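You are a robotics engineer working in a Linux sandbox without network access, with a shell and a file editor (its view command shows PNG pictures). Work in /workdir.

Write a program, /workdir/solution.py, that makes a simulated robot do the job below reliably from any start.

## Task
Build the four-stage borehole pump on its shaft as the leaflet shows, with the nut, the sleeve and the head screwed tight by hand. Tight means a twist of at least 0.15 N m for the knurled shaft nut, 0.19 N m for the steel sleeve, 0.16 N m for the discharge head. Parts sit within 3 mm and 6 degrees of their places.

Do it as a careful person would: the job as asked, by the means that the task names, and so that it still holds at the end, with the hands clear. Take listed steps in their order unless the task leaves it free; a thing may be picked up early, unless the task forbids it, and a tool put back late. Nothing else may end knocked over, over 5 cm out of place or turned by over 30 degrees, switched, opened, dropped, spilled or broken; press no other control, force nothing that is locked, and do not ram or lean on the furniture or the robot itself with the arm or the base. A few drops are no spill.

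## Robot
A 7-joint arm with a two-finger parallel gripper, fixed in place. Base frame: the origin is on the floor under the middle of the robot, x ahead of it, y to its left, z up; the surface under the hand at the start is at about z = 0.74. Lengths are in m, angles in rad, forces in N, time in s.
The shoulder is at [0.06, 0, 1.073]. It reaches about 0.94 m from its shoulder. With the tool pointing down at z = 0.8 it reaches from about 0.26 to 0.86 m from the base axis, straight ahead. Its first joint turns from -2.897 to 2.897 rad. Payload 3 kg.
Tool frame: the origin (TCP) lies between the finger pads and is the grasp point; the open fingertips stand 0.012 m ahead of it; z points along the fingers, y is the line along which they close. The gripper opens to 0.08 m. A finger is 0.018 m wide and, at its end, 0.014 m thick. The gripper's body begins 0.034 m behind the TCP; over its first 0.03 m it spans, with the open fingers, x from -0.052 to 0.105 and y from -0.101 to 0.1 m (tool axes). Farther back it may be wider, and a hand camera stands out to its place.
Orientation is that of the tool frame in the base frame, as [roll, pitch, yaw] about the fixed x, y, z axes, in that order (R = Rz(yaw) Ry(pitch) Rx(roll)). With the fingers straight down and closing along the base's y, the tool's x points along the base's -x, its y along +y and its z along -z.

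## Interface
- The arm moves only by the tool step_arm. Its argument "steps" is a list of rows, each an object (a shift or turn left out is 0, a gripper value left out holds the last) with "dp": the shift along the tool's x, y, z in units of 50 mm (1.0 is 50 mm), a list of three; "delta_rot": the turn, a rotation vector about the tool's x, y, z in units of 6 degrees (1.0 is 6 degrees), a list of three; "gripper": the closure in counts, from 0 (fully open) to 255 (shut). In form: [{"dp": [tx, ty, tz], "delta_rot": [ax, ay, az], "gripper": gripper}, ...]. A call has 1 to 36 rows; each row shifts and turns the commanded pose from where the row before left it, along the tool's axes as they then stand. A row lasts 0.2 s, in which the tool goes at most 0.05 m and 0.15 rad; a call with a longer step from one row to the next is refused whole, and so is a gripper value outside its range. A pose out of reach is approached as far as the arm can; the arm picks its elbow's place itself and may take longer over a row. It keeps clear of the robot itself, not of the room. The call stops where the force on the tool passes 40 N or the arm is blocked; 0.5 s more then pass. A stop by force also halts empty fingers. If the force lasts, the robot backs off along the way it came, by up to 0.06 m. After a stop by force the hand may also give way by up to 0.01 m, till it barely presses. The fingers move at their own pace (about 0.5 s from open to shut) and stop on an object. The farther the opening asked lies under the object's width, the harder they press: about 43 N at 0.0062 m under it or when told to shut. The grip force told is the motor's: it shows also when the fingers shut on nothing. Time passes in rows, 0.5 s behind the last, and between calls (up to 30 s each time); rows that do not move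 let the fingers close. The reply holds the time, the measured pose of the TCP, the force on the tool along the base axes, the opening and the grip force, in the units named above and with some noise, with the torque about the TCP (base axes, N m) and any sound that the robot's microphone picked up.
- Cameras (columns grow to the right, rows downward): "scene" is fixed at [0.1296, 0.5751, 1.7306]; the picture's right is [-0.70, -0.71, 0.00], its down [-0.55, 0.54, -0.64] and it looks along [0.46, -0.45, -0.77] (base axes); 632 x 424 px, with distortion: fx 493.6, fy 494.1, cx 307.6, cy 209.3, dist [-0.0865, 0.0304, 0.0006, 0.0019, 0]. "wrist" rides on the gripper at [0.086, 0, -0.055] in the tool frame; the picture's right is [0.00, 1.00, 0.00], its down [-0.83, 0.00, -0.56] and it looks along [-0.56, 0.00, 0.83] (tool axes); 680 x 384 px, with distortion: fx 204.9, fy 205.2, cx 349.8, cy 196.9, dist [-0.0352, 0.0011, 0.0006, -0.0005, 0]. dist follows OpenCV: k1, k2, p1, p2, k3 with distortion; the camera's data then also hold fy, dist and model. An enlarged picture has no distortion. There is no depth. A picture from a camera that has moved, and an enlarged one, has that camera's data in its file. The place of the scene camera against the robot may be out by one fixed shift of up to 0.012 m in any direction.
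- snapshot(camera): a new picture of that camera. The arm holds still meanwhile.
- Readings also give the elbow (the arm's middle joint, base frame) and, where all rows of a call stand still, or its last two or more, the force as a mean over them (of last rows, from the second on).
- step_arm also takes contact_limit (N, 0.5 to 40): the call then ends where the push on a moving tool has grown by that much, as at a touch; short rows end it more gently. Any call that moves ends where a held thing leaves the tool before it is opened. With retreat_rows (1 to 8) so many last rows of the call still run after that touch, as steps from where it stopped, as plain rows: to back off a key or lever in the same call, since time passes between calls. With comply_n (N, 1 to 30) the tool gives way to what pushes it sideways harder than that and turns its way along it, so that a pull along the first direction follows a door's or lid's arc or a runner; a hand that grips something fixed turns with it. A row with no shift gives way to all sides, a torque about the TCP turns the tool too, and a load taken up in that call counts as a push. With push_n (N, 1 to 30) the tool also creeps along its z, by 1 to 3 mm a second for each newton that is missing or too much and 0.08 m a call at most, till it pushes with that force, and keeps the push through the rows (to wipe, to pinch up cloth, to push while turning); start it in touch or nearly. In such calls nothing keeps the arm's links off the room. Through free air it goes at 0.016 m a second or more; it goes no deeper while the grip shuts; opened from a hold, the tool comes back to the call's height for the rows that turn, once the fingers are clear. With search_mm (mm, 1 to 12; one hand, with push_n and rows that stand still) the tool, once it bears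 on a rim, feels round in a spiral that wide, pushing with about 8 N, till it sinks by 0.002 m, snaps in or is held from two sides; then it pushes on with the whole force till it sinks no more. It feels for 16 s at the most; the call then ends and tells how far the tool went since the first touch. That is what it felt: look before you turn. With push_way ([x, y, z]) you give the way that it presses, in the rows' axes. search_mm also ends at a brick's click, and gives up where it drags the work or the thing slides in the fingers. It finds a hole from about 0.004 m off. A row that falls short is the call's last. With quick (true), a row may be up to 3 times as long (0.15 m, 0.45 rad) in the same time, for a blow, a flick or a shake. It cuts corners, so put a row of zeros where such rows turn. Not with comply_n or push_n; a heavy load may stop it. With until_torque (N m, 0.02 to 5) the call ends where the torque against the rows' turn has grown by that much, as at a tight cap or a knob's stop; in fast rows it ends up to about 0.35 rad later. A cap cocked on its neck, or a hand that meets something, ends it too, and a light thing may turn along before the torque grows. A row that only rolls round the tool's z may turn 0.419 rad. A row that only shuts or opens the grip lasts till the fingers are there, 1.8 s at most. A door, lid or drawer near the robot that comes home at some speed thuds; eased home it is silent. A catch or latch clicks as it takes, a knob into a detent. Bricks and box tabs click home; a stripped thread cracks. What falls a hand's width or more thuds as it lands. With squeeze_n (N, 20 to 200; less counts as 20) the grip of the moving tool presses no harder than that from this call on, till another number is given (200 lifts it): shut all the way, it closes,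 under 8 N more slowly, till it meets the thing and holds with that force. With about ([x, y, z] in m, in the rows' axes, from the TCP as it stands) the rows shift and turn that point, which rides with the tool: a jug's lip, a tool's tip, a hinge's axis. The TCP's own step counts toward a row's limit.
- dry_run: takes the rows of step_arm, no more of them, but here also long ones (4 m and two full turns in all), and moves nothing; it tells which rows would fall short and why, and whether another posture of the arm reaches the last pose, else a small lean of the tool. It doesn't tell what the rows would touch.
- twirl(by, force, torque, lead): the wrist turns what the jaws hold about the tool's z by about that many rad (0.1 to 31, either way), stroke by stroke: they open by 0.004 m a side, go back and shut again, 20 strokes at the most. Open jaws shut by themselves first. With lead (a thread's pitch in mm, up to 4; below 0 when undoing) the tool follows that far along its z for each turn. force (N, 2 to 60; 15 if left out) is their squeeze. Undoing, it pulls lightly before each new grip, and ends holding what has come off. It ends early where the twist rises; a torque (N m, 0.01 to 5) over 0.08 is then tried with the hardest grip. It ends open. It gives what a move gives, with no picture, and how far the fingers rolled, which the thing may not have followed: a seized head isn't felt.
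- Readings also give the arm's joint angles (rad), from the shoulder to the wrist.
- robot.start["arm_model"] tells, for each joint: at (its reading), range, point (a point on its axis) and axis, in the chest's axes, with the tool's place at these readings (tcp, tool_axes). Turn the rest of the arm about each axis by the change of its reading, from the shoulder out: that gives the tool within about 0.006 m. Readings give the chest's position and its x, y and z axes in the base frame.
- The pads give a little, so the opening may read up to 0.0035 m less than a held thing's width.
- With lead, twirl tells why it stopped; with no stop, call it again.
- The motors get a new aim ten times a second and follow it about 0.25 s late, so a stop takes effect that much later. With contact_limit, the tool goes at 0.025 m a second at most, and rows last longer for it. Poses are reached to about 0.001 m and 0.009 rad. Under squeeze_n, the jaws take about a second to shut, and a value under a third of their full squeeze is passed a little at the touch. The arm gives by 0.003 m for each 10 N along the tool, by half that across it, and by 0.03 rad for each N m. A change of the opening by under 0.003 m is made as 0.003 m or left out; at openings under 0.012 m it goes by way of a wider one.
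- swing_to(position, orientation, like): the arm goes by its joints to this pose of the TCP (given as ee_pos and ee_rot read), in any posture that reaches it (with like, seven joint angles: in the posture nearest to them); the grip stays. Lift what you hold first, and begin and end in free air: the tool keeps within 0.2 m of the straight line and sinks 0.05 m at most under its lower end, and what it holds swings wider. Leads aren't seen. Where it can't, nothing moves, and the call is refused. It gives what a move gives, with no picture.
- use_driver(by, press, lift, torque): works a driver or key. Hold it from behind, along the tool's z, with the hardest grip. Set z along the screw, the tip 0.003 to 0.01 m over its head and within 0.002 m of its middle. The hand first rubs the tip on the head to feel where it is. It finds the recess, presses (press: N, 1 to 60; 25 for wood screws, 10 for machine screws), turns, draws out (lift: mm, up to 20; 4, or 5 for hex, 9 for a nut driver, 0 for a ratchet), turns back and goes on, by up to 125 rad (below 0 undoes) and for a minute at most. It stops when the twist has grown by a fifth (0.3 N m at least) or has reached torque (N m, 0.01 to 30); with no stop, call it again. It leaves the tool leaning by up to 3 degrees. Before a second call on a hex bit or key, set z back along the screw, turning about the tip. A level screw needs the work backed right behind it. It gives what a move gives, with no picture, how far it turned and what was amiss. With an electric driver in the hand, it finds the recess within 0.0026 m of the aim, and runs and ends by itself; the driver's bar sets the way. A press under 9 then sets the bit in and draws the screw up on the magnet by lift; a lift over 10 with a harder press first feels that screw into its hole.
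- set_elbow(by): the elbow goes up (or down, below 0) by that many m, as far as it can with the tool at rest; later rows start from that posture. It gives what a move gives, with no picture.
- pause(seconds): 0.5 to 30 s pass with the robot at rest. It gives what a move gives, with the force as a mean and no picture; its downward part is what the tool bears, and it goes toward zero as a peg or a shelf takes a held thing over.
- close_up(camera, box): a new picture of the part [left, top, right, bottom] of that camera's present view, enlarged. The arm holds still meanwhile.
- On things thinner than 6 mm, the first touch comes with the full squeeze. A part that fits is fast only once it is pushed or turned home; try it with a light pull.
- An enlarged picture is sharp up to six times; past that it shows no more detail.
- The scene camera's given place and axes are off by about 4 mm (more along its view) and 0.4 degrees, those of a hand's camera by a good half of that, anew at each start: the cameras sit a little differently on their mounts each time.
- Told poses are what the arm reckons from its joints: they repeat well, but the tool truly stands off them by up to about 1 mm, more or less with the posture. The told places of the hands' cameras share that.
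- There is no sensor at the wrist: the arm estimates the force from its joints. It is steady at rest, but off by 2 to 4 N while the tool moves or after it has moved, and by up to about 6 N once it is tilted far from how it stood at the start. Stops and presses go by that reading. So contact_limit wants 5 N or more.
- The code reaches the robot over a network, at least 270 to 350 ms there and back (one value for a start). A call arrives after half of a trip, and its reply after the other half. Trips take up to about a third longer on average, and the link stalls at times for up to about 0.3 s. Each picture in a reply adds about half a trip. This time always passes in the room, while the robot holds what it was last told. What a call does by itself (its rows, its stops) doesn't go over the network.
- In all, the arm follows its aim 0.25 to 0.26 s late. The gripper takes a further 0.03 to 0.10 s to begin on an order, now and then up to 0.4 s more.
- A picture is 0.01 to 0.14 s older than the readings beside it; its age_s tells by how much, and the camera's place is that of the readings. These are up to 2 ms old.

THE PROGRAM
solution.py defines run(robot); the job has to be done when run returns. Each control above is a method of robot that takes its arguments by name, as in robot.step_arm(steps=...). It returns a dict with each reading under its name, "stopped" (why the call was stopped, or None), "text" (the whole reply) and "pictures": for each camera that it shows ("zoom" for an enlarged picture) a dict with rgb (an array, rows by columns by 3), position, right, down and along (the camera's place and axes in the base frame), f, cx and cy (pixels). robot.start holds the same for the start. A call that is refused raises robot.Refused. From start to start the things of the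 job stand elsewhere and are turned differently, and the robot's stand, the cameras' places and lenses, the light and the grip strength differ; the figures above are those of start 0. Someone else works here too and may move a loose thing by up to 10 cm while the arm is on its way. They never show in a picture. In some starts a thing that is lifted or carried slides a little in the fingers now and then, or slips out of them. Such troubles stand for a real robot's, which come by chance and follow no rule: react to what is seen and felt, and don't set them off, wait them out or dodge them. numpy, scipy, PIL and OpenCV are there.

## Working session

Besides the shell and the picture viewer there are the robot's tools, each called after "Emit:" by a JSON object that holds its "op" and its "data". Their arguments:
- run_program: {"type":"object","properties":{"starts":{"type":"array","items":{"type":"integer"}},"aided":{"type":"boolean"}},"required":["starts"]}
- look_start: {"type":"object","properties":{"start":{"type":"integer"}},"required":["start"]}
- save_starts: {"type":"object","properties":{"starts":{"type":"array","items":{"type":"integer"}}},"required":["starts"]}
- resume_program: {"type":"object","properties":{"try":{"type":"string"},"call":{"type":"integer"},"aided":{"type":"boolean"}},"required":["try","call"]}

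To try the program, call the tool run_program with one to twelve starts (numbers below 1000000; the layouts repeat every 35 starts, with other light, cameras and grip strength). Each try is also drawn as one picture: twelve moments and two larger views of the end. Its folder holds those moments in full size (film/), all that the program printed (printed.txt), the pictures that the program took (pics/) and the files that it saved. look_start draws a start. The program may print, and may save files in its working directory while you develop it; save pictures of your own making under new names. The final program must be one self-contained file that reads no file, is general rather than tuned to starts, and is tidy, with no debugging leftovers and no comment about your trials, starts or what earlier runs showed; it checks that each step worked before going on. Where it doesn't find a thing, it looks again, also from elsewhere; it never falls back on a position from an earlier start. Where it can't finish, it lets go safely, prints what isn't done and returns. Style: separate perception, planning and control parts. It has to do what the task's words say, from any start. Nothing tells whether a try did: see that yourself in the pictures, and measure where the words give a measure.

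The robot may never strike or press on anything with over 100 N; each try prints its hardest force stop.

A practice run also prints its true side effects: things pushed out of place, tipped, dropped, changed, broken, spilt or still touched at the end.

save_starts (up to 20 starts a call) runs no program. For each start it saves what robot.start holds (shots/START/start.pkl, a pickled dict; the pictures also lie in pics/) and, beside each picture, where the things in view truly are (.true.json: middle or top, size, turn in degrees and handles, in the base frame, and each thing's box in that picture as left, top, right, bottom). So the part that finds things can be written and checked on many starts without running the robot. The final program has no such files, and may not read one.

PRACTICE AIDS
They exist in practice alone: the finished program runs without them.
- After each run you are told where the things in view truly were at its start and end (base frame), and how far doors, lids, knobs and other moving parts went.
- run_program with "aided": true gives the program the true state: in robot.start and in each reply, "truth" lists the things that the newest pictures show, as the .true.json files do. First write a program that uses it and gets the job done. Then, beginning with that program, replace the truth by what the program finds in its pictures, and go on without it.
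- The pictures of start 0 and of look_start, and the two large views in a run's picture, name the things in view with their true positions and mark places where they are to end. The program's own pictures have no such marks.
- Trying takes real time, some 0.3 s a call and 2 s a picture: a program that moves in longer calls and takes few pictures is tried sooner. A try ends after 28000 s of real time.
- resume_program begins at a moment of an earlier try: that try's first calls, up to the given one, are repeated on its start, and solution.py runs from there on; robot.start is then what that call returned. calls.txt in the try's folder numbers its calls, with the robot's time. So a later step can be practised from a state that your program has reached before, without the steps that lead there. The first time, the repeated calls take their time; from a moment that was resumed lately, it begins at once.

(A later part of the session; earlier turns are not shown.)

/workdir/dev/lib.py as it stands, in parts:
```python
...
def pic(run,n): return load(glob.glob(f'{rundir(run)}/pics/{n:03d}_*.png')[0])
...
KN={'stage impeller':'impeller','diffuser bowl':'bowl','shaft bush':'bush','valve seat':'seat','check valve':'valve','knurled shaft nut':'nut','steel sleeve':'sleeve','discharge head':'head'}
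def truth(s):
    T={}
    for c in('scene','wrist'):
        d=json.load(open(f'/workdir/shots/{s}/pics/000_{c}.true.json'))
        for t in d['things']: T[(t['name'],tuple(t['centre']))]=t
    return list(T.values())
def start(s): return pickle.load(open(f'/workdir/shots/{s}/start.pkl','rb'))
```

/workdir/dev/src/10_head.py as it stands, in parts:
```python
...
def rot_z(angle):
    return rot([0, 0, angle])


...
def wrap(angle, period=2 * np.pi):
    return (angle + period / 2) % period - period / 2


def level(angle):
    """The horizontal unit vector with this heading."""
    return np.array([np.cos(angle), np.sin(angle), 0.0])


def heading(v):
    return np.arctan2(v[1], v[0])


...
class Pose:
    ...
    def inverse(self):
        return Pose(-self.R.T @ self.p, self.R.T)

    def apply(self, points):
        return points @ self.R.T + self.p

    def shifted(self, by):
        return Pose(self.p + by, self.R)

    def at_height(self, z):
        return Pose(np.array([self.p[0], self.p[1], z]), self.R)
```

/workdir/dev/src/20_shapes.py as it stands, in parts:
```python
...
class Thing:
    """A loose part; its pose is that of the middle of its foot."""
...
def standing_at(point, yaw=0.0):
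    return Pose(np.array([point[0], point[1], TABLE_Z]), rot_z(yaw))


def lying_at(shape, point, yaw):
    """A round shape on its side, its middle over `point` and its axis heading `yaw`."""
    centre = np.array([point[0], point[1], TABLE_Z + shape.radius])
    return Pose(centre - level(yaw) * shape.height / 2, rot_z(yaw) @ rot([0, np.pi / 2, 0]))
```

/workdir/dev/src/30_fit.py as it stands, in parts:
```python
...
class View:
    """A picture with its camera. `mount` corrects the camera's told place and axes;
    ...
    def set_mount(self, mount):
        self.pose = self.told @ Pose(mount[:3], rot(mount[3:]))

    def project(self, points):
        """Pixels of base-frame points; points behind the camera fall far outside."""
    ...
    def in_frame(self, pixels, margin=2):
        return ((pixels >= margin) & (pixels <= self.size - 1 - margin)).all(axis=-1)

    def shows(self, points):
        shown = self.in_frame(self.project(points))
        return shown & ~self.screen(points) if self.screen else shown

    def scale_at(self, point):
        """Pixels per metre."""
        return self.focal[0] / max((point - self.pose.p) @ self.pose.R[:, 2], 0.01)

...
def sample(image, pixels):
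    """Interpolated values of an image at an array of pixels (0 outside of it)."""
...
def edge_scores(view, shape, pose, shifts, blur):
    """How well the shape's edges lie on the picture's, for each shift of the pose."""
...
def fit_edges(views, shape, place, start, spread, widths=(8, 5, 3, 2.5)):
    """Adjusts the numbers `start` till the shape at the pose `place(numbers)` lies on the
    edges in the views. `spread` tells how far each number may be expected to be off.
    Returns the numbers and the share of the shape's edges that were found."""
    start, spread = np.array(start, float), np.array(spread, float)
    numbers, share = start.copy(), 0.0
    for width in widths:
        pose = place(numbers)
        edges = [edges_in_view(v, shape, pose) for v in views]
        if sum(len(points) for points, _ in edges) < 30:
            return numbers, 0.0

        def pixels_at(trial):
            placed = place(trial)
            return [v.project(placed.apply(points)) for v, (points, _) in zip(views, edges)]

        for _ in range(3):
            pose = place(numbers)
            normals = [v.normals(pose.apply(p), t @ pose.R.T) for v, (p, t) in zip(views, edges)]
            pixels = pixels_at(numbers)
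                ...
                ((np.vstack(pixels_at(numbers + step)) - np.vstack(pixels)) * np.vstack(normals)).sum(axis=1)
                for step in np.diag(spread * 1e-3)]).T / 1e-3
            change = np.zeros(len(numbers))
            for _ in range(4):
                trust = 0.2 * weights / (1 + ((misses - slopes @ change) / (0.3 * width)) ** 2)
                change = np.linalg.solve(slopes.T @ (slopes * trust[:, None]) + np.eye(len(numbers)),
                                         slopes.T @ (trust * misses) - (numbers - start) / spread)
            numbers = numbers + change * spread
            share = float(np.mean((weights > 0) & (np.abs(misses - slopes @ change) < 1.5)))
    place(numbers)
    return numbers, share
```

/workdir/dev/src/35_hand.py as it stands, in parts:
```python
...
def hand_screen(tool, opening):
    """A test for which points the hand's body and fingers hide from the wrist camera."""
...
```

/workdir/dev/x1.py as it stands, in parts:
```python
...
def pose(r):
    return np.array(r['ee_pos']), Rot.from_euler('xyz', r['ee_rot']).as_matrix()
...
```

View /tmp/a.png

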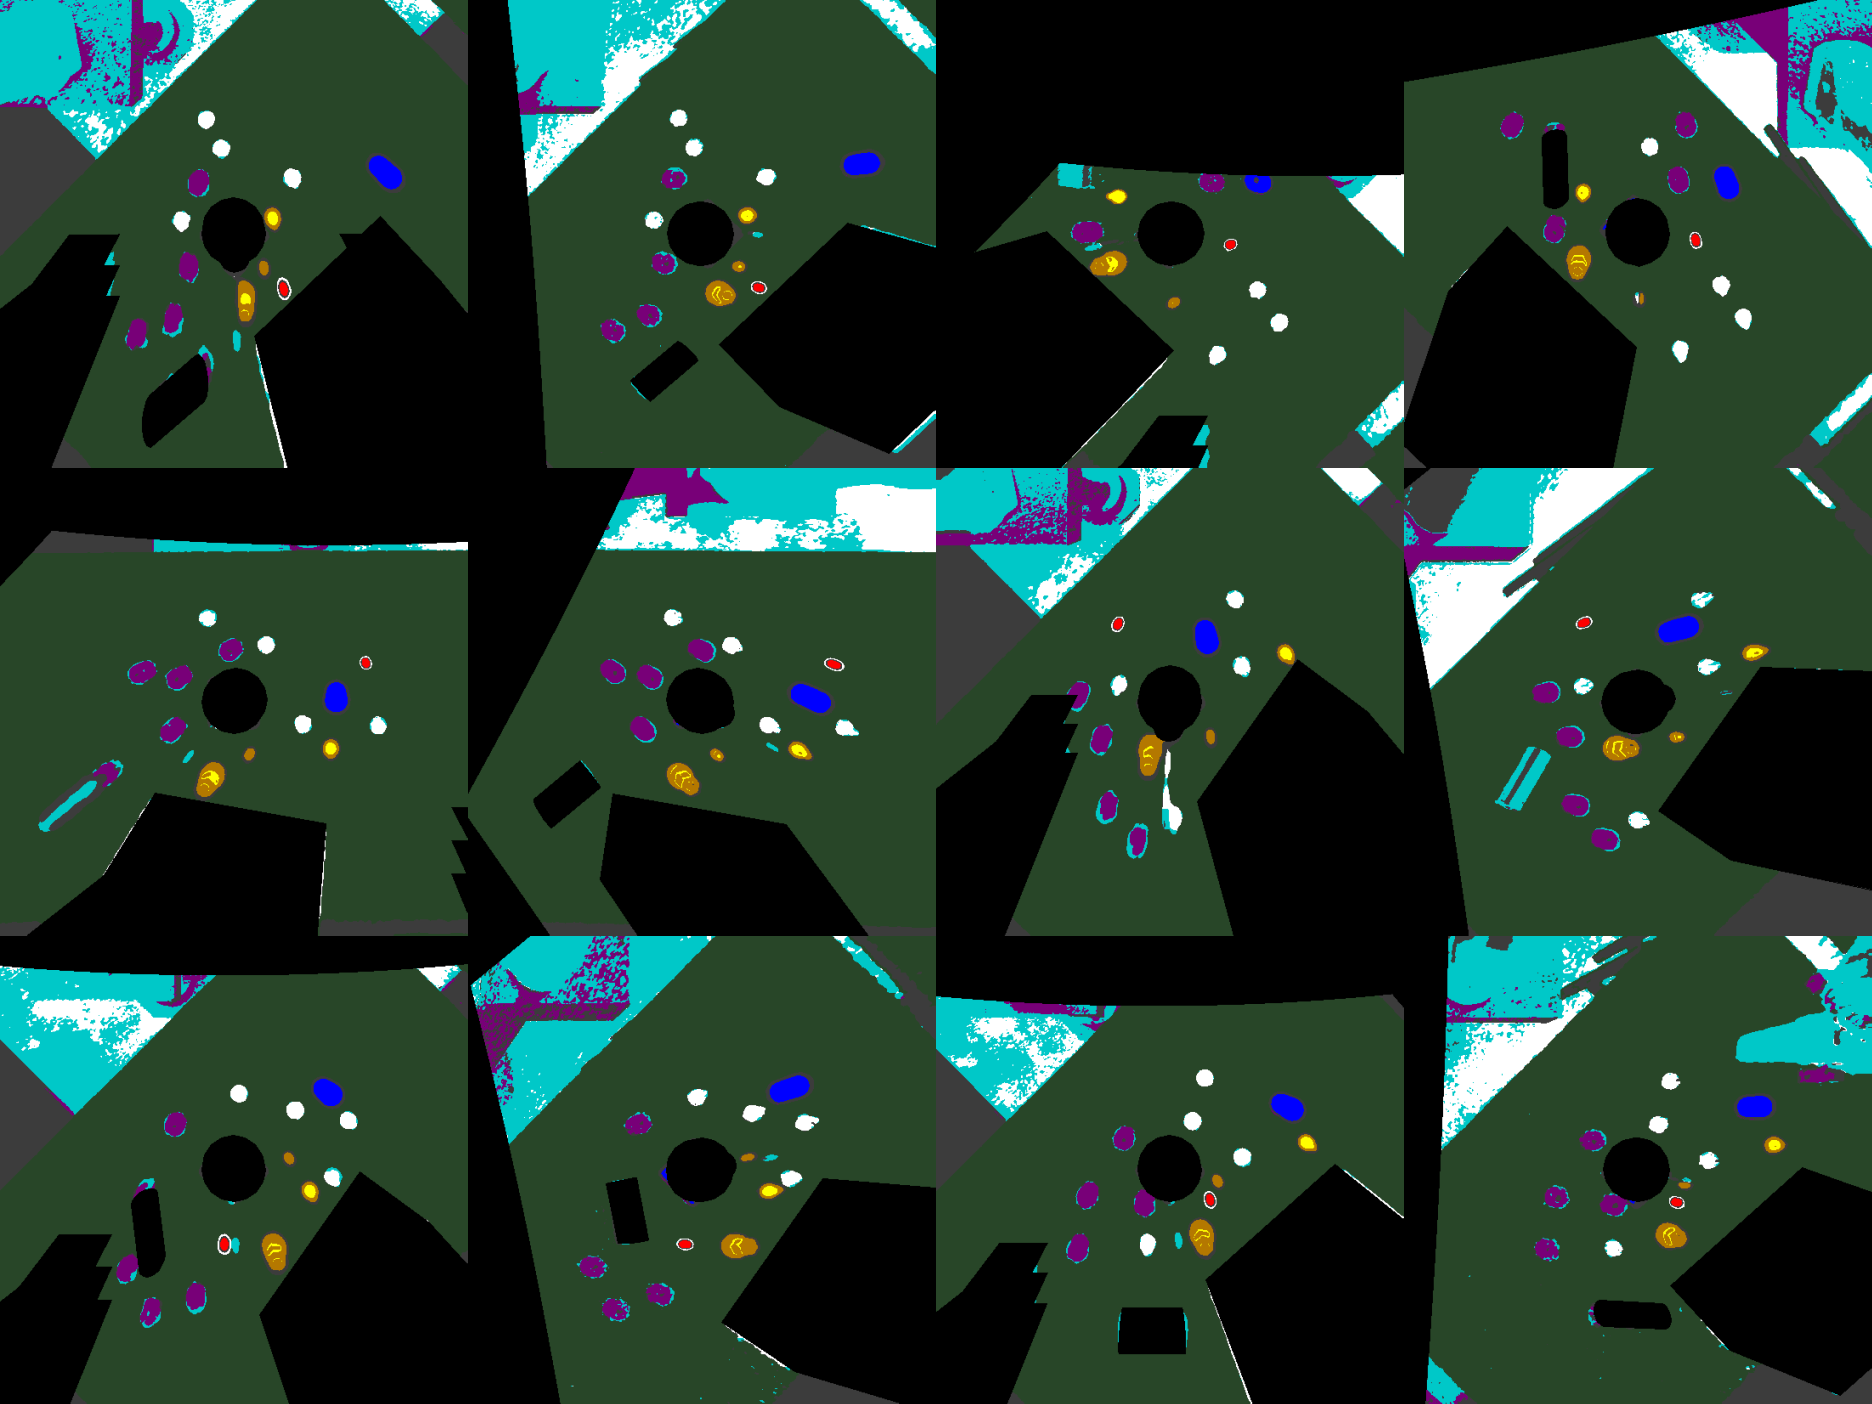

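```bash
cd /workdir; cat > dev/src/40_survey.py <<'EOF'


# ======================================================================================
# Perception: colour survey of the bench
# ======================================================================================

def tones(rgb):
    """Per pixel, in logarithms: red over green, blue over green, brightness."""
    log = cv2.GaussianBlur(np.log(rgb.astype(np.float32) + 8), (0, 0), 0.7)
    return np.dstack([log[..., 0] - log[..., 1], log[..., 2] - log[..., 1], log.mean(axis=2)])


def colour_masks(tone):
    """Sorts tones, taken relative to the bench top's, into the colours of the job."""
    red, blue, bright = np.moveaxis(tone, -1, 0)
    grey = (red + blue > 0.065) & (np.abs(red - 0.07) < 0.12) & (np.abs(blue - 0.1) < 0.14)
    warm = (blue < -0.2) & (red > 0.08) & (red < 0.6)
    return {"bench": (np.hypot(red, blue) < 0.05) & (bright > -0.7) & (bright < 0.45),
            "red": (red > 0.4) & (blue > -0.3),
            "blue": blue - red > 0.6,
            "brass": warm,
            "yellow": warm & (blue < -0.7) & (bright > -0.6),
            "grey": grey | (bright > 0.55) | (bright < -1.2),
            "dark": grey & (bright < -0.25) & (blue > red),
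            "pale": grey & (bright > -0.35) & (red > blue + 0.02),
            "steel": grey & (bright > -0.25) & (red < blue + 0.025) | (bright > 0.65)}


def disc(radius):
    return cv2.getStructuringElement(cv2.MORPH_ELLIPSE, (int(radius) * 2 + 1,) * 2)


def mean_under(kernel, values):
    return cv2.filter2D(values.astype(np.float32), -1, kernel / np.float32(kernel.sum()),
                        borderType=cv2.BORDER_CONSTANT)


def grown(mask, radius):
    return cv2.dilate(mask.astype(np.uint8), disc(radius)) > 0


def square_grid(half, step):
    axis = np.arange(-round(half / step), round(half / step) + 1) * step
    return np.array([[x, y, 0] for x in axis for y in axis])


def prism(pose, radius, height, sides=16, turn=0.0):
    ring = [radius * level(turn + 2 * np.pi * k / sides) for k in range(sides)]
    return pose.apply(np.array([p + z * UP for p in ring for z in (0, height)]))


class Patch:
    """A square piece of the bench as one view shows it, redrawn as if from straight above."""
    CELL = 2 * MM
    HEIGHT = TABLE_Z + 10 * MM

    def __init__(self, view, centre, half):
        self.view = view
        axis = np.arange(-half, half, self.CELL)
        x, y = np.meshgrid(centre[0] + axis, centre[1] + axis, indexing="ij")
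        self.points = np.dstack([x, y, np.full(x.shape, self.HEIGHT)])
        self.in_view = view.shows(self.points)
        tone = sample(tones(view.rgb), view.project(self.points))
        tone -= self._bench_tone(tone)
        for _ in range(2):
            bare = (colour_masks(tone)["bench"] & self.in_view).astype(np.float32)
            tone -= cv2.GaussianBlur(tone * bare[..., None], (0, 0), 20) / (
                cv2.GaussianBlur(bare, (0, 0), 20)[..., None] + 0.02)
        self.masks = {name: mask & self.in_view for name, mask in colour_masks(tone).items()}
        self.masks["open"] = self.in_view.copy()

    def _bench_tone(self, tone):
        """The commonest tone among the greenest third of the patch."""
        values = tone[self.in_view] if self.in_view.any() else np.zeros((1, 3), np.float32)
        values = values[::max(1, len(values) // 20000)]
        tint = values[:, :2].max(axis=1)
        common = np.median(values[tint <= np.percentile(tint, 35)], axis=0)
        for _ in range(4):
            alike = np.hypot(*(values - common)[:, :2].T) < 0.04
            common = np.median(values[alike], axis=0) if alike.any() else common
        return common

    def cells_of(self, points):
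        """The cells (row, column) in which these points are seen."""
        eye = self.view.pose.p
        depth = np.maximum(eye[2] - points[..., 2:], 0.02)
        shadow = eye + (points - eye) * (eye[2] - self.HEIGHT) / depth
        return np.round((shadow - self.points[0, 0])[..., :2] / self.CELL).astype(np.int32)

    def point_at(self, cell, z):
        """The point at height z that is seen in this cell."""
        eye = self.view.pose.p
        return eye + (self.points[tuple(cell)] - eye) * (eye[2] - z) / (eye[2] - self.HEIGHT)

    def cover_of(self, corners):
        """The cells that the convex body with these corners covers in the view."""
        hull = cv2.convexHull(np.ascontiguousarray(self.cells_of(corners)[:, ::-1]))
        return cv2.fillConvexPoly(np.zeros(self.in_view.shape, np.uint8), hull, 1) > 0

    def blank(self, cells):
        for mask in self.masks.values():
            mask &= ~cells

    def blank_surroundings(self):
        """Leaves out what is not bench top and is too large for a part or runs out of view."""
        other = cv2.morphologyEx((self.masks["open"] & ~self.masks["bench"]).astype(np.uint8),
                                 cv2.MORPH_OPEN, disc(2))
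        count, labels, stats, _ = cv2.connectedComponentsWithStats(other)
        unwanted = np.hypot(stats[:, 2], stats[:, 3]) * self.CELL > 0.4
        unwanted[np.unique(labels[grown(~np.pad(self.in_view[1:-1, 1:-1], 1), 3)])] = True
        unwanted[0] = False
        self.blank(grown(unwanted[labels], 2))

    def spots(self, colour, radius, least):
        """The cells in which a round spot of this colour and size lies, the best first."""
        mask, radius = self.masks[colour], radius / self.CELL
        ring = disc(1.35 * radius + 5)
        ring -= np.pad(disc(1.35 * radius + 1), 4)
        score = cv2.GaussianBlur(mean_under(disc(radius), mask) - 0.8 * mean_under(ring, mask), (0, 0), 1.5)
        cells = np.argwhere((score == cv2.dilate(score, disc(radius))) & (score > least))
        return sorted(cells, key=lambda cell: -score[tuple(cell)])


def find_stand(patch):
    """The rough place of a blue plate with a brass middle; None if there is none."""
    blue, brass = patch.masks["blue"], patch.masks["brass"]
    score = (np.minimum(mean_under(disc(30), blue), 0.5) * np.minimum(mean_under(disc(26), brass), 0.15)
             * mean_under(disc(28), blue | brass) * (mean_under(disc(70), patch.masks["bench"]) > 0.35))
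    if score.max() < 0.015:
        return None
    return patch.point_at(np.unravel_index(score.argmax(), score.shape), TABLE_Z + 12 * MM)


LEAFLET_HALF_WIDTH, LEAFLET_DEPTH, LEAFLET_HEIGHT = 0.205, 0.145, 0.265


def leaflet_points(across, up):
    """Points of the leaflet's leaning face; its frame sits on its foot, x pointing backwards."""
    across, up = (g.ravel() for g in np.meshgrid(across, up))
    return np.c_[up * LEAFLET_DEPTH, across * LEAFLET_HALF_WIDTH, up * LEAFLET_HEIGHT]


def find_leaflet(views, stand):
    """The leaflet's pose, from the large pale sheet near the stand; None if there is none."""
    sheets = []
    for view in views:
        tone = tones(view.rgb)
        around = view.project(prism(stand, 0.11, 0, sides=90))
        tone -= np.median(sample(tone, around[view.in_frame(around)]), axis=0)
        paper = (colour_masks(tone)["pale"] & (tone[..., 2] > 0.1)).astype(np.float32)
        sheets.append(cv2.GaussianBlur(paper, (0, 0), 1.5))
    foot = np.linspace(-0.9, 0.9, 9)
    inside = np.vstack([leaflet_points([-0.95, -0.5, 0, 0.5, 0.95], np.linspace(0.1, 0.95, 6)),
                        leaflet_points(foot, [0.035])])
    outside = np.vstack([leaflet_points([-1.07, 1.07], np.linspace(0.05, 0.9, 6)),
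                         leaflet_points(foot, [0]) - [0.015, 0, 0]])

    def paper_share(points):
        return np.mean([sample(s, v.project(points)).mean(axis=1) for v, s in zip(views, sheets)], axis=0)

    def best_of(places, yaws):
        scores = np.array([paper_share(places[:, None] + inside @ rot_z(yaw).T)
                           - paper_share(places[:, None] + outside @ rot_z(yaw).T) for yaw in yaws])
        i, j = np.unravel_index(scores.argmax(), scores.shape)
        return scores[i, j], yaws[i], places[j]

    away = heading(stand.p - SHOULDER)
    score, yaw, place = best_of(stand.p + 0.25 * level(away) + square_grid(0.24, 0.016),
                                away + np.arange(-64, 65, 8) * DEG)
    score, yaw, place = best_of(place + square_grid(0.03, 0.004), yaw + np.arange(-8, 9, 2) * DEG)
    return Pose(place, rot_z(yaw)) if score > 0.15 else None


def find_sleeve(patch):
    """The sleeve on its side, as a long bar of steel; None if there is none."""
    if mean_under(disc(14), patch.masks["steel"]).max() < 0.3:
        return None
    masks, best = patch.masks, (0.42, None)
    steel, grey = masks["steel"], masks["grey"] | masks["steel"]
    offsets = np.dstack(np.mgrid[-45:46, -45:46]) * patch.CELL
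    for yaw in np.arange(0, 180, 5) * DEG:
        along, across = (np.abs(offsets @ level(a)[:2]) for a in (yaw, yaw + np.pi / 2))
        bar = (along < 0.072) & (across < 0.027)
        border = (along < 0.084) & (across < 0.042) & ~((along < 0.076) & (across < 0.032))
        score = mean_under(bar, 0.5 * steel + 0.5 * grey) - 0.5 * mean_under(border, grey)
        cell = np.unravel_index(cv2.GaussianBlur(score, (0, 0), 4).argmax(), score.shape)
        if score[cell] > best[0]:
            centre = patch.point_at(cell, TABLE_Z + SLEEVE_SHAPE.radius)
            best = score[cell], Thing(SLEEVE, lying_at(SLEEVE_SHAPE, centre, yaw))
    return best[1]


def find_things(patch):
    """The loose parts in a patch, by colour and size. Each is blanked once it is found."""
    things = []

    def take(thing):
        shape = thing.kind.shape
        things.append(thing)
        patch.blank(grown(patch.cover_of(prism(thing.pose, shape.radius, shape.height)), 2))

    sleeve = find_sleeve(patch)
    if sleeve:
        take(sleeve)
    for kind, least in ((SEAT, 0.4), (HEAD, 0.6), (BOWL, 0.4), (IMPELLER, 0.36), (VALVE, 0.33),
                        (NUT, 0.36), (BUSH, 0.33)):
        for cell in patch.spots(kind.colour, kind.shape.radius, least):
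            if patch.masks["open"][tuple(cell)]:
                take(Thing(kind, standing_at(patch.point_at(cell, TABLE_Z + 0.45 * kind.shape.height))))
    return things


class Bench:
    """What is known of the bench: the stand, the leaflet, the loose parts, the bare top."""
    HALF = 0.66
    STEEPEST_VIEW = 48 * DEG

    def __init__(self, stand, leaflet):
        self.stand, self.leaflet = stand, leaflet
        self.middle = stand.p.copy()
        self.stack_top = TABLE_Z + 53 * MM
        self.things = []
        self.top = None

    def update(self, view):
        """Takes in a wide view: adds what it shows and forgets what has left its place."""
        patch = Patch(view, self.middle, self.HALF)
        eye = view.pose.p
        steep = np.linalg.norm((patch.points - eye)[..., :2], axis=-1) < (
            (eye[2] - TABLE_Z) * np.tan(self.STEEPEST_VIEW))
        bare = patch.masks["bench"] & steep
        self.top = bare if self.top is None else self.top | bare
        self.things = [t for t in self.things if not self._is_bare(patch, bare, t)]

        patch.blank(patch.cover_of(prism(self.stand, 0.033, self.stack_top - TABLE_Z + 0.003)))
        patch.blank(patch.cover_of(prism(self.stand, 0.008, SHAFT_TOP - TABLE_Z + 0.003)))
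        patch.masks["blue"] &= ~patch.cover_of(prism(self.stand, 0.086, 0.008, 4, 45 * DEG))
        if self.leaflet:
            patch.blank(patch.cover_of(self.leaflet.apply(np.vstack([
                leaflet_points([-1.05, 1.05], [-0.03, 1.03]), [[0.21, 0.215, 0], [0.21, -0.215, 0]]]))))
        patch.blank_surroundings()
        for thing in find_things(patch):
            cell = np.clip(patch.cells_of(thing.centre), 0, len(steep) - 1)
            if steep[tuple(cell)]:
                self.note(thing)

    @staticmethod
    def _is_bare(patch, bare, thing):
        cover = patch.cover_of(prism(Pose(thing.centre), 0.6 * thing.kind.shape.radius, 0))
        return cover.any() and bare[cover].mean() > 0.7

    def note(self, thing):
        """Records a thing in place of any that were believed to be where it is."""
        self.things = [t for t in self.things if gap(t.centre, thing.centre) > 0.8 * (
            t.kind.shape.radius + thing.kind.shape.radius)] + [thing]

    def forget(self, thing):
        self.things = [t for t in self.things if t is not thing]

    def edge_distance(self, points):
        """How far these points lie inside the part of the bench top that has been seen."""
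        solid = cv2.morphologyEx(np.pad(self.top, 60).astype(np.uint8), cv2.MORPH_CLOSE, disc(18))
        count, labels, stats, _ = cv2.connectedComponentsWithStats(1 - solid)
        solid |= (stats[:, cv2.CC_STAT_AREA] * Patch.CELL ** 2 < 0.05)[labels]
        depth = cv2.distanceTransform(solid, cv2.DIST_L2, 3) * Patch.CELL
        return sample(depth, ((points - self.middle)[..., 1::-1] + self.HALF) / Patch.CELL + 60)
EOF
cat >> dev/lib.py <<'EOF'
KK=dict(impeller=IMPELLER,bowl=BOWL,bush=BUSH,seat=SEAT,valve=VALVE,nut=NUT,sleeve=SLEEVE,head=HEAD)
COL=dict(bench=(40,70,40),grey=(120,120,120),red=(255,0,0),blue=(0,0,255),brass=(180,120,0),yellow=(255,255,0),dark=(120,0,120),pale=(255,255,255),steel=(0,200,200))
def show(p):
    im=np.zeros(p.in_view.shape+(3,),np.uint8); im[p.masks['open']]=60
    for k,c in COL.items(): im[p.masks[k]]=c
    return im
def start_views(s):
    st=start(s); tool=Pose(np.array(st['ee_pos']),Rotation.from_euler('xyz',st['ee_rot']).as_matrix())
    return View(st['pictures']['scene']),View(st['pictures']['wrist'],screen=hand_screen(tool,.08))
EOF
cat > /tmp/t6.py <<'EOF'
exec(open('/workdir/dev/lib.py').read())
import time
SB={}
for s in range(20):
    T=truth(s); sc,w=start_views(s)
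    c=sc.pose.p+sc.pose.R[:,2]*(TABLE_Z-sc.pose.p[2])/sc.pose.R[2,2]
    S=find_stand(Patch(sc,c,.45)); S2=find_stand(Patch(w,S,.3))
    L=find_leaflet([sc,w],standing_at(S2))
    yaw=heading(L.R[:,0]); stand=standing_at(S2,np.round(yaw/(np.pi/4))*np.pi/4)
    SB[s]=(stand.p,stand.R,L.p,L.R)
    o=[]
    for v in (w,sc):
        B=Bench(stand,L); B.STEEPEST_VIEW=55*DEG; t0=time.time(); B.update(v); D=B.things; dt=time.time()-t0
        out=[];used=set()
        for t in T:
            m=[d for d in D if gap(d.centre,t['centre'])<.03]
            used|={id(d) for d in m}; C=np.array(t['centre'])
            if not m:
                if v.shows(C) and gap(C,v.pose.p)<np.tan(54*DEG)*(v.pose.p[2]-.74): out.append('MISS '+KN[t['name']])
            elif m[0].kind is not KK[KN[t['name']]]: out.append('WRONG %s as %s'%(KN[t['name']],m[0].kind.name))
            elif m[0].kind is SLEEVE: out.append('sl %.0f %.0f'%(gap(m[0].centre,t['centre'])/MM,wrap(heading(m[0].pose.R[:,2])-t['yaw']*DEG,np.pi)/DEG))
        out+=['FALSE %s %s'%(d.kind.name,d.centre[:2].round(2)) for d in D if id(d) not in used and gap(d.centre,SHOULDER)<.95]
        o.append(out[:5])
    print(s,'%.1f'%dt,o)
pickle.dump(SB,open('/workdir/dev/benches.pkl','wb'))
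EOF
python3 /tmp/t6.py
```

```text
0 1.4 [['sl 9 1'], ['sl 8 1', 'FALSE shaft nut [0.69 0.1 ]']]
1 1.4 [['WRONG valve as discharge head', 'WRONG head as check valve'], ['sl 20 1']]
2 1.4 [['sl 18 -1', 'MISS head'], ['sl 18 -1', 'FALSE stage impeller [0.86 0.27]']]
3 1.4 [['MISS bowl', 'sl 18 10'], ['sl 21 0']]
4 0.4 [['MISS sleeve'], ['FALSE shaft nut [0.58 0.44]']]
5 1.4 [['MISS bowl'], ['sl 7 -1']]
6 1.4 [['MISS bowl', 'MISS seat'], ['MISS nut', 'sl 11 0']]
7 1.4 [['FALSE diffuser bowl [ 0.77 -0.39]'], ['WRONG valve as discharge head', 'sl 12 1']]
8 1.4 [['sl 2 0'], ['sl 16 0']]
9 1.4 [['sl 27 1', 'MISS head'], ['sl 28 1']]
10 1.4 [['MISS sleeve', 'FALSE steel sleeve [0.83 0.38]', 'FALSE diffuser bowl [0.74 0.39]'], ['FALSE diffuser bowl [0.74 0.38]']]
11 1.4 [['MISS bowl'], ['sl 8 0']]
12 1.4 [['sl 17 1'], ['sl 26 1', 'WRONG head as shaft nut', 'FALSE shaft nut [0.73 0.33]']]
13 1.4 [['MISS sleeve'], ['WRONG valve as shaft nut', 'sl 6 0']]
14 1.4 [['MISS sleeve', 'FALSE steel sleeve [0.7  0.16]'], ['sl 8 2']]
15 1.3 [['MISS impeller', 'WRONG valve as shaft nut', 'sl 16 -4'], ['sl 7 -4']]
16 1.4 [['sl 21 0'], ['sl 22 0']]
17 1.4 [[], ['sl 20 2']]
18 1.5 [['sl 24 2'], ['sl 19 2']]
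19 1.5 [['sl 22 -1'], ['sl 2 -1']]
```

```bash
cd /workdir; python3 - <<'EOF'
s=open('dev/src/40_survey.py').read()
i=s.index('def find_sleeve(patch):'); j=s.index('def find_things(patch):')
s=s[:i]+'''def find_sleeve(patch):
    """The sleeve on its side, where its outline best covers steel; None if there is none."""
    steel, grey = patch.masks["steel"], patch.masks["grey"] | patch.masks["steel"]
    density = mean_under(disc(18), steel)
    if density.max() < 0.25:
        return None
    rough, reach = np.array(np.unravel_index(density.argmax(), density.shape)), 60
    place = patch.point_at(rough, TABLE_Z + SLEEVE_SHAPE.radius)

    def around(mask, half):
        return np.pad(mask, half)[rough[0]:rough[0] + 2 * half + 1, rough[1]:rough[1] + 2 * half + 1]

    steel, grey, bench = (around(m, 2 * reach) for m in (steel, grey, patch.masks["bench"]))
    best = (0.42, None)
    for yaw in np.arange(0, 180, 4) * DEG:
        pose = lying_at(SLEEVE_SHAPE, place, yaw)
        outline = around(patch.cover_of(prism(pose, SLEEVE_SHAPE.radius, SLEEVE_SHAPE.height)), reach)
        border = grown(outline, 5) & ~outline
        score = mean_under(outline, 0.3 * steel + 0.7 * grey - 0.3 * bench) - 0.3 * mean_under(border, grey)
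        cell = np.array(np.unravel_index(score.argmax(), score.shape))
        if score.max() > best[0]:
            centre = patch.point_at(rough + cell - 2 * reach, TABLE_Z + SLEEVE_SHAPE.radius)
            best = score.max(), Thing(SLEEVE, lying_at(SLEEVE_SHAPE, centre, yaw))
    return best[1]


'''+s[j:]
s=s.replace('''        return eye + (self.points[tuple(cell)] - eye) * (eye[2] - z) / (eye[2] - self.HEIGHT)''','''        point = self.points[0, 0] + np.array([cell[0], cell[1], 0]) * self.CELL
        return eye + (point - eye) * (eye[2] - z) / (eye[2] - self.HEIGHT)''')
s=s.replace('''((SEAT, 0.4), (HEAD, 0.6), (BOWL, 0.4), (IMPELLER, 0.36), (VALVE, 0.33),
                        (NUT, 0.36), (BUSH, 0.33))''','''((SEAT, 0.4), (VALVE, 0.52), (HEAD, 0.55), (BOWL, 0.4), (IMPELLER, 0.36),
                        (VALVE, 0.3), (NUT, 0.36), (BUSH, 0.33))''')
open('dev/src/40_survey.py','w').write(s)
EOF
python3 /tmp/t6.py
cat > dev/src/50_measure.py <<'EOF'


# ======================================================================================
# Perception: exact poses from enlarged pictures
# ======================================================================================

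GOOD_FIT = 0.33
NO_SHIFT = np.zeros((1, 3))


def fit_quality(views, shape, pose):
    return float(np.mean([edge_scores(v, shape, pose, NO_SHIFT, 1.5)[0] for v in views]))


def best_shifts(view, shape, poses, shifts, blur):
    """Each pose at its best shift, the best of them first."""
    scored = []
    for pose in poses:
        scores = edge_scores(view, shape, pose, shifts, blur)
        scored.append((scores.max(), pose.shifted(shifts[scores.argmax()])))
    return [pose for _, pose in sorted(scored, key=lambda s: -s[0])]


def refine(view, shape, guesses, spread, axes=np.eye(3), pivot=None):
    """Fits the shape, starting from each guess; returns the best pose and its quality.
    `spread` holds three shifts along and three turns about `axes`, through `pivot`."""
    results = []
    for guess in guesses:
        frame = Pose(guess.apply(UP * shape.height / 2) if pivot is None else pivot, axes)
        local = frame.inverse() @ guess

        def place(numbers):
            return frame @ Pose(numbers[:3], rot(numbers[3:])) @ local

        pose = place(fit_edges([view], shape, place, np.zeros(6), np.maximum(spread, 1e-6)))
        results.append((pose, fit_quality([view], shape, pose)))
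    return max(results, key=lambda r: r[1])


def turned(pose, angles):
    return [pose @ Pose(np.zeros(3), rot_z(a)) for a in angles]


def locate_stand(view, rough):
    """The stand's pose near a rough place, and the quality of the fit."""
    step = 2.5 / view.scale_at(rough)
    guesses = best_shifts(view, STAND_SHAPE, turned(standing_at(rough), np.arange(0, 90, 5) * DEG),
                          square_grid(0.025, step), 2.5)
    return refine(view, STAND_SHAPE, guesses[:2], [0.003, 0.003, 0, 0, 0, 0.05])


def calibrate(views, stand):
    """From views all round the stand: its exact pose, and how the camera sits on the hand."""
    def place(numbers):
        for view in views:
            view.set_mount(numbers[3:])
        return standing_at(numbers, numbers[2])

    numbers = fit_edges(views, STAND_SHAPE, place, [*stand.p[:2], heading(stand.R[:, 0]), *np.zeros(6)],
                        [0.005, 0.005, 0.05, *[0.003] * 3, *[0.004] * 3], widths=(12, 12, 8, 5, 3, 2.5))
    stand = place(numbers)
    return stand, numbers[3:], fit_quality(views, STAND_SHAPE, stand)


def shaft_yaw(views, stand):
    """The heading of a corner of the shaft's hexagon."""
    yaws = np.arange(0, 60, 2) * DEG
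    scores = [fit_quality(views, SHAFT_SHAPE, standing_at(stand.p, yaw)) for yaw in yaws]
    return fit_edges(views, SHAFT_SHAPE, lambda n: standing_at(stand.p, n[0]),
                     [yaws[np.argmax(scores)]], [0.05], widths=(3, 2.5))[0]


def locate_on_bench(view, thing, reach):
    """The thing's pose within `reach` of where it is believed to be, and the fit's quality."""
    shape = thing.kind.shape
    shifts = square_grid(reach, max(2.5 / view.scale_at(thing.centre), reach / 50))
    if not thing.upright:
        middle = Pose(thing.centre)
        poses = [middle @ Pose(np.zeros(3), rot_z(a)) @ middle.inverse() @ thing.pose
                 for a in np.arange(-9, 10, 3) * DEG]
    else:
        poses = turned(thing.pose, np.arange(0, 60 if thing.kind.hexagon else 1, 10) * DEG)
    spin = 0.1 if thing.kind.hexagon or not thing.upright else 0
    return refine(view, shape, best_shifts(view, shape, poses, shifts, 2.5)[:3], [0.003, 0.003, 0, 0, 0, spin])


def locate_in_hand(view, tool, thing):
    """The pose of a held thing, which may have slid or pivoted between the pads."""
    shape = thing.kind.shape
    local = tool.inverse() @ thing.pose
    poses = [tool @ Pose(np.zeros(3), rot([0, a, 0])) @ local for a in np.arange(-20, 21, 4) * DEG]
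    shifts = square_grid(0.012, 0.0007)[:, [0, 2, 1]] @ tool.R.T
    guesses = [thing.pose] + best_shifts(view, shape, poses, shifts, 3.0)[:3]
    spin = 0.04 if thing.kind.hexagon else 0
    return refine(view, shape, guesses, [0.002, 0.0007, 0.002, 0.004, 0.03, spin], tool.R, tool.p)


def locate_on_pump(view, kind, axis, lowest, highest):
    """The pose of a part on the pump's axis, its foot between these heights, and the quality."""
    shape = kind.shape
    poses = turned(axis.at_height(0), np.arange(0, 60 if kind is HEAD else 1, 6) * DEG)
    shifts = np.arange(lowest, highest, 0.0005)[:, None] * UP
    return refine(view, shape, best_shifts(view, shape, poses, shifts, 2.0)[:2],
                  [0.0003, 0.0003, 0.002, 0.02, 0.02, 0.05 if kind.hexagon else 0])
EOF
python3 - <<'EOF'
s=open('/workdir/dev/src/30_fit.py').read()
s=s.replace('''    Returns the numbers and the share of the shape's edges that were found."""''','''    Returns the adjusted numbers."""''')
s=s.replace("    numbers, share = start.copy(), 0.0\n","    numbers = start.copy()\n")
s=s.replace("            return numbers, 0.0\n","            break\n")
s=s.replace('''            share = float(np.mean((weights > 0) & (np.abs(misses - slopes @ change) < 1.5)))
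    place(numbers)
    return numbers, share''','''    return numbers''')
open('/workdir/dev/src/30_fit.py','w').write(s)
EOF
cat > /tmp/t7.py <<'EOF'
exec(open('/workdir/dev/lib.py').read())
import time
M=np.array([-.0008,-.001,0,.0013,.0034,.0024])
sets=dict(impeller=((23,30),(.48,.219)),bush=((36,44),(.717,.079)),seat=((49,57),(.579,.219)),bowl=((63,71),(.588,-.407)),head=((76,83),(.755,-.112)),nut=((88,95),(.789,.002)),valve=((100,107),(.53,.05)))
for k,(ns,xy) in sets.items():
  for n in ns:
    v=View(pic(13,n),M); t0=time.time()
    P,q=locate_on_bench(v,Thing(KK[k],standing_at(np.array(xy)+[.004,-.005])),.012); dt=time.time()-t0
    print(k,P.p[:2],round(heading(P.R[:,0])/DEG%60,1),'q %.2f t %.2f'%(q,dt),{o:round(locate_on_bench(v,Thing(KK[o],standing_at(xy)),.012)[1],2) for o in sets if o!=k})
EOF
python3 /tmp/t7.py
```

```text
0 0.8 [['sl 4 -6'], ['sl 9 -2', 'FALSE shaft nut [0.69 0.1 ]']]
1 0.8 [['WRONG head as check valve'], ['sl 17 3']]
2 0.7 [['sl 2 2', 'MISS head'], ['sl 22 2', 'FALSE stage impeller [0.86 0.27]']]
3 0.8 [['MISS bowl', 'sl 11 1', 'WRONG head as check valve'], ['sl 14 1']]
4 0.5 [['sl 8 1'], ['FALSE shaft nut [0.58 0.44]']]
5 0.7 [['MISS bowl', 'WRONG head as check valve', 'FALSE shaft nut [0.74 0.38]'], ['sl 7 -6']]
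6 0.7 [['MISS bowl', 'MISS seat', 'WRONG head as check valve', 'FALSE shaft nut [ 0.43 -0.68]'], ['MISS nut', 'sl 7 0']]
7 0.7 [['WRONG head as check valve', 'FALSE shaft nut [ 0.82 -0.17]'], ['sl 4 -1']]
8 0.7 [['sl 7 -5'], ['sl 6 -1']]
9 0.7 [['sl 3 -2', 'MISS head'], ['sl 12 -2']]
10 0.7 [['sl 1 1'], []]
11 0.7 [['MISS bowl'], ['sl 7 -2']]
12 0.7 [['sl 1 3'], ['sl 6 -1', 'WRONG head as shaft nut', 'FALSE shaft nut [0.73 0.33]']]
13 0.7 [['sl 2 -6'], ['WRONG valve as shaft nut', 'sl 3 2']]
14 0.7 [['sl 10 0'], ['sl 7 0']]
15 0.7 [['MISS impeller', 'sl 1 1'], ['sl 9 1']]
16 0.7 [['sl 6 -1'], ['sl 19 3']]
17 0.7 [[], ['sl 11 0']]
18 0.7 [['sl 4 -1'], ['sl 15 -1']]
19 0.7 [['sl 3 1'], ['sl 4 1']]
impeller [0.4787 0.218 ] 53.9 q 0.96 t 0.38 {'bush': 0.75, 'seat': 0.24, 'bowl': 0.23, 'head': 0.2, 'nut': 0.41, 'valve': 0.46}
impeller [0.4787 0.2176] 54.3 q 0.92 t 0.35 {'bush': 0.75, 'seat': 0.21, 'bowl': 0.2, 'head': 0.18, 'nut': 0.43, 'valve': 0.53}
bush [0.7157 0.078 ] 60.0 q 1.00 t 0.05 {'impeller': 0.53, 'seat': 0.12, 'bowl': 0.16, 'head': 0.11, 'nut': 0.48, 'valve': 0.39}
bush [0.7154 0.0779] 0.0 q 1.00 t 0.06 {'impeller': 0.56, 'seat': 0.18, 'bowl': 0.15, 'head': 0.12, 'nut': 0.52, 'valve': 0.45}
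seat [0.5782 0.2178] 60.0 q 1.00 t 0.09 {'impeller': 0.38, 'bush': 0.29, 'bowl': 0.4, 'head': 0.31, 'nut': 0.29, 'valve': 0.33}
seat [0.5779 0.2179] 0.0 q 1.00 t 0.08 {'impeller': 0.27, 'bush': 0.26, 'bowl': 0.41, 'head': 0.35, 'nut': 0.29, 'valve': 0.29}
bowl [ 0.5867 -0.4076] 60.0 q 0.85 t 0.07 {'impeller': 0.45, 'bush': 0.55, 'seat': 0.41, 'head': 0.36, 'nut': 0.46, 'valve': 0.52}
bowl [ 0.5869 -0.4076] 0.0 q 0.90 t 0.08 {'impeller': 0.47, 'bush': 0.47, 'seat': 0.51, 'head': 0.27, 'nut': 0.54, 'valve': 0.42}
head [ 0.7539 -0.1126] 16.5 q 0.96 t 0.38 {'impeller': 0.37, 'bush': 0.31, 'seat': 0.39, 'bowl': 0.44, 'nut': 0.32, 'valve': 0.37}
head [ 0.7539 -0.1127] 16.6 q 0.94 t 0.37 {'impeller': 0.36, 'bush': 0.35, 'seat': 0.4, 'bowl': 0.33, 'nut': 0.29, 'valve': 0.33}
nut [0.7878 0.0012] 0.0 q 0.98 t 0.05 {'impeller': 0.27, 'bush': 0.41, 'seat': 0.13, 'bowl': 0.14, 'head': 0.17, 'valve': 0.32}
nut [0.7877 0.0012] 60.0 q 0.96 t 0.05 {'impeller': 0.26, 'bush': 0.44, 'seat': 0.18, 'bowl': 0.25, 'head': 0.22, 'valve': 0.26}
valve [0.528  0.0494] 60.0 q 0.94 t 0.08 {'impeller': 0.43, 'bush': 0.5, 'seat': 0.21, 'bowl': 0.22, 'head': 0.25, 'nut': 0.43}
valve [0.5278 0.0495] 60.0 q 0.97 t 0.08 {'impeller': 0.45, 'bush': 0.49, 'seat': 0.21, 'bowl': 0.23, 'head': 0.21, 'nut': 0.46}
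```

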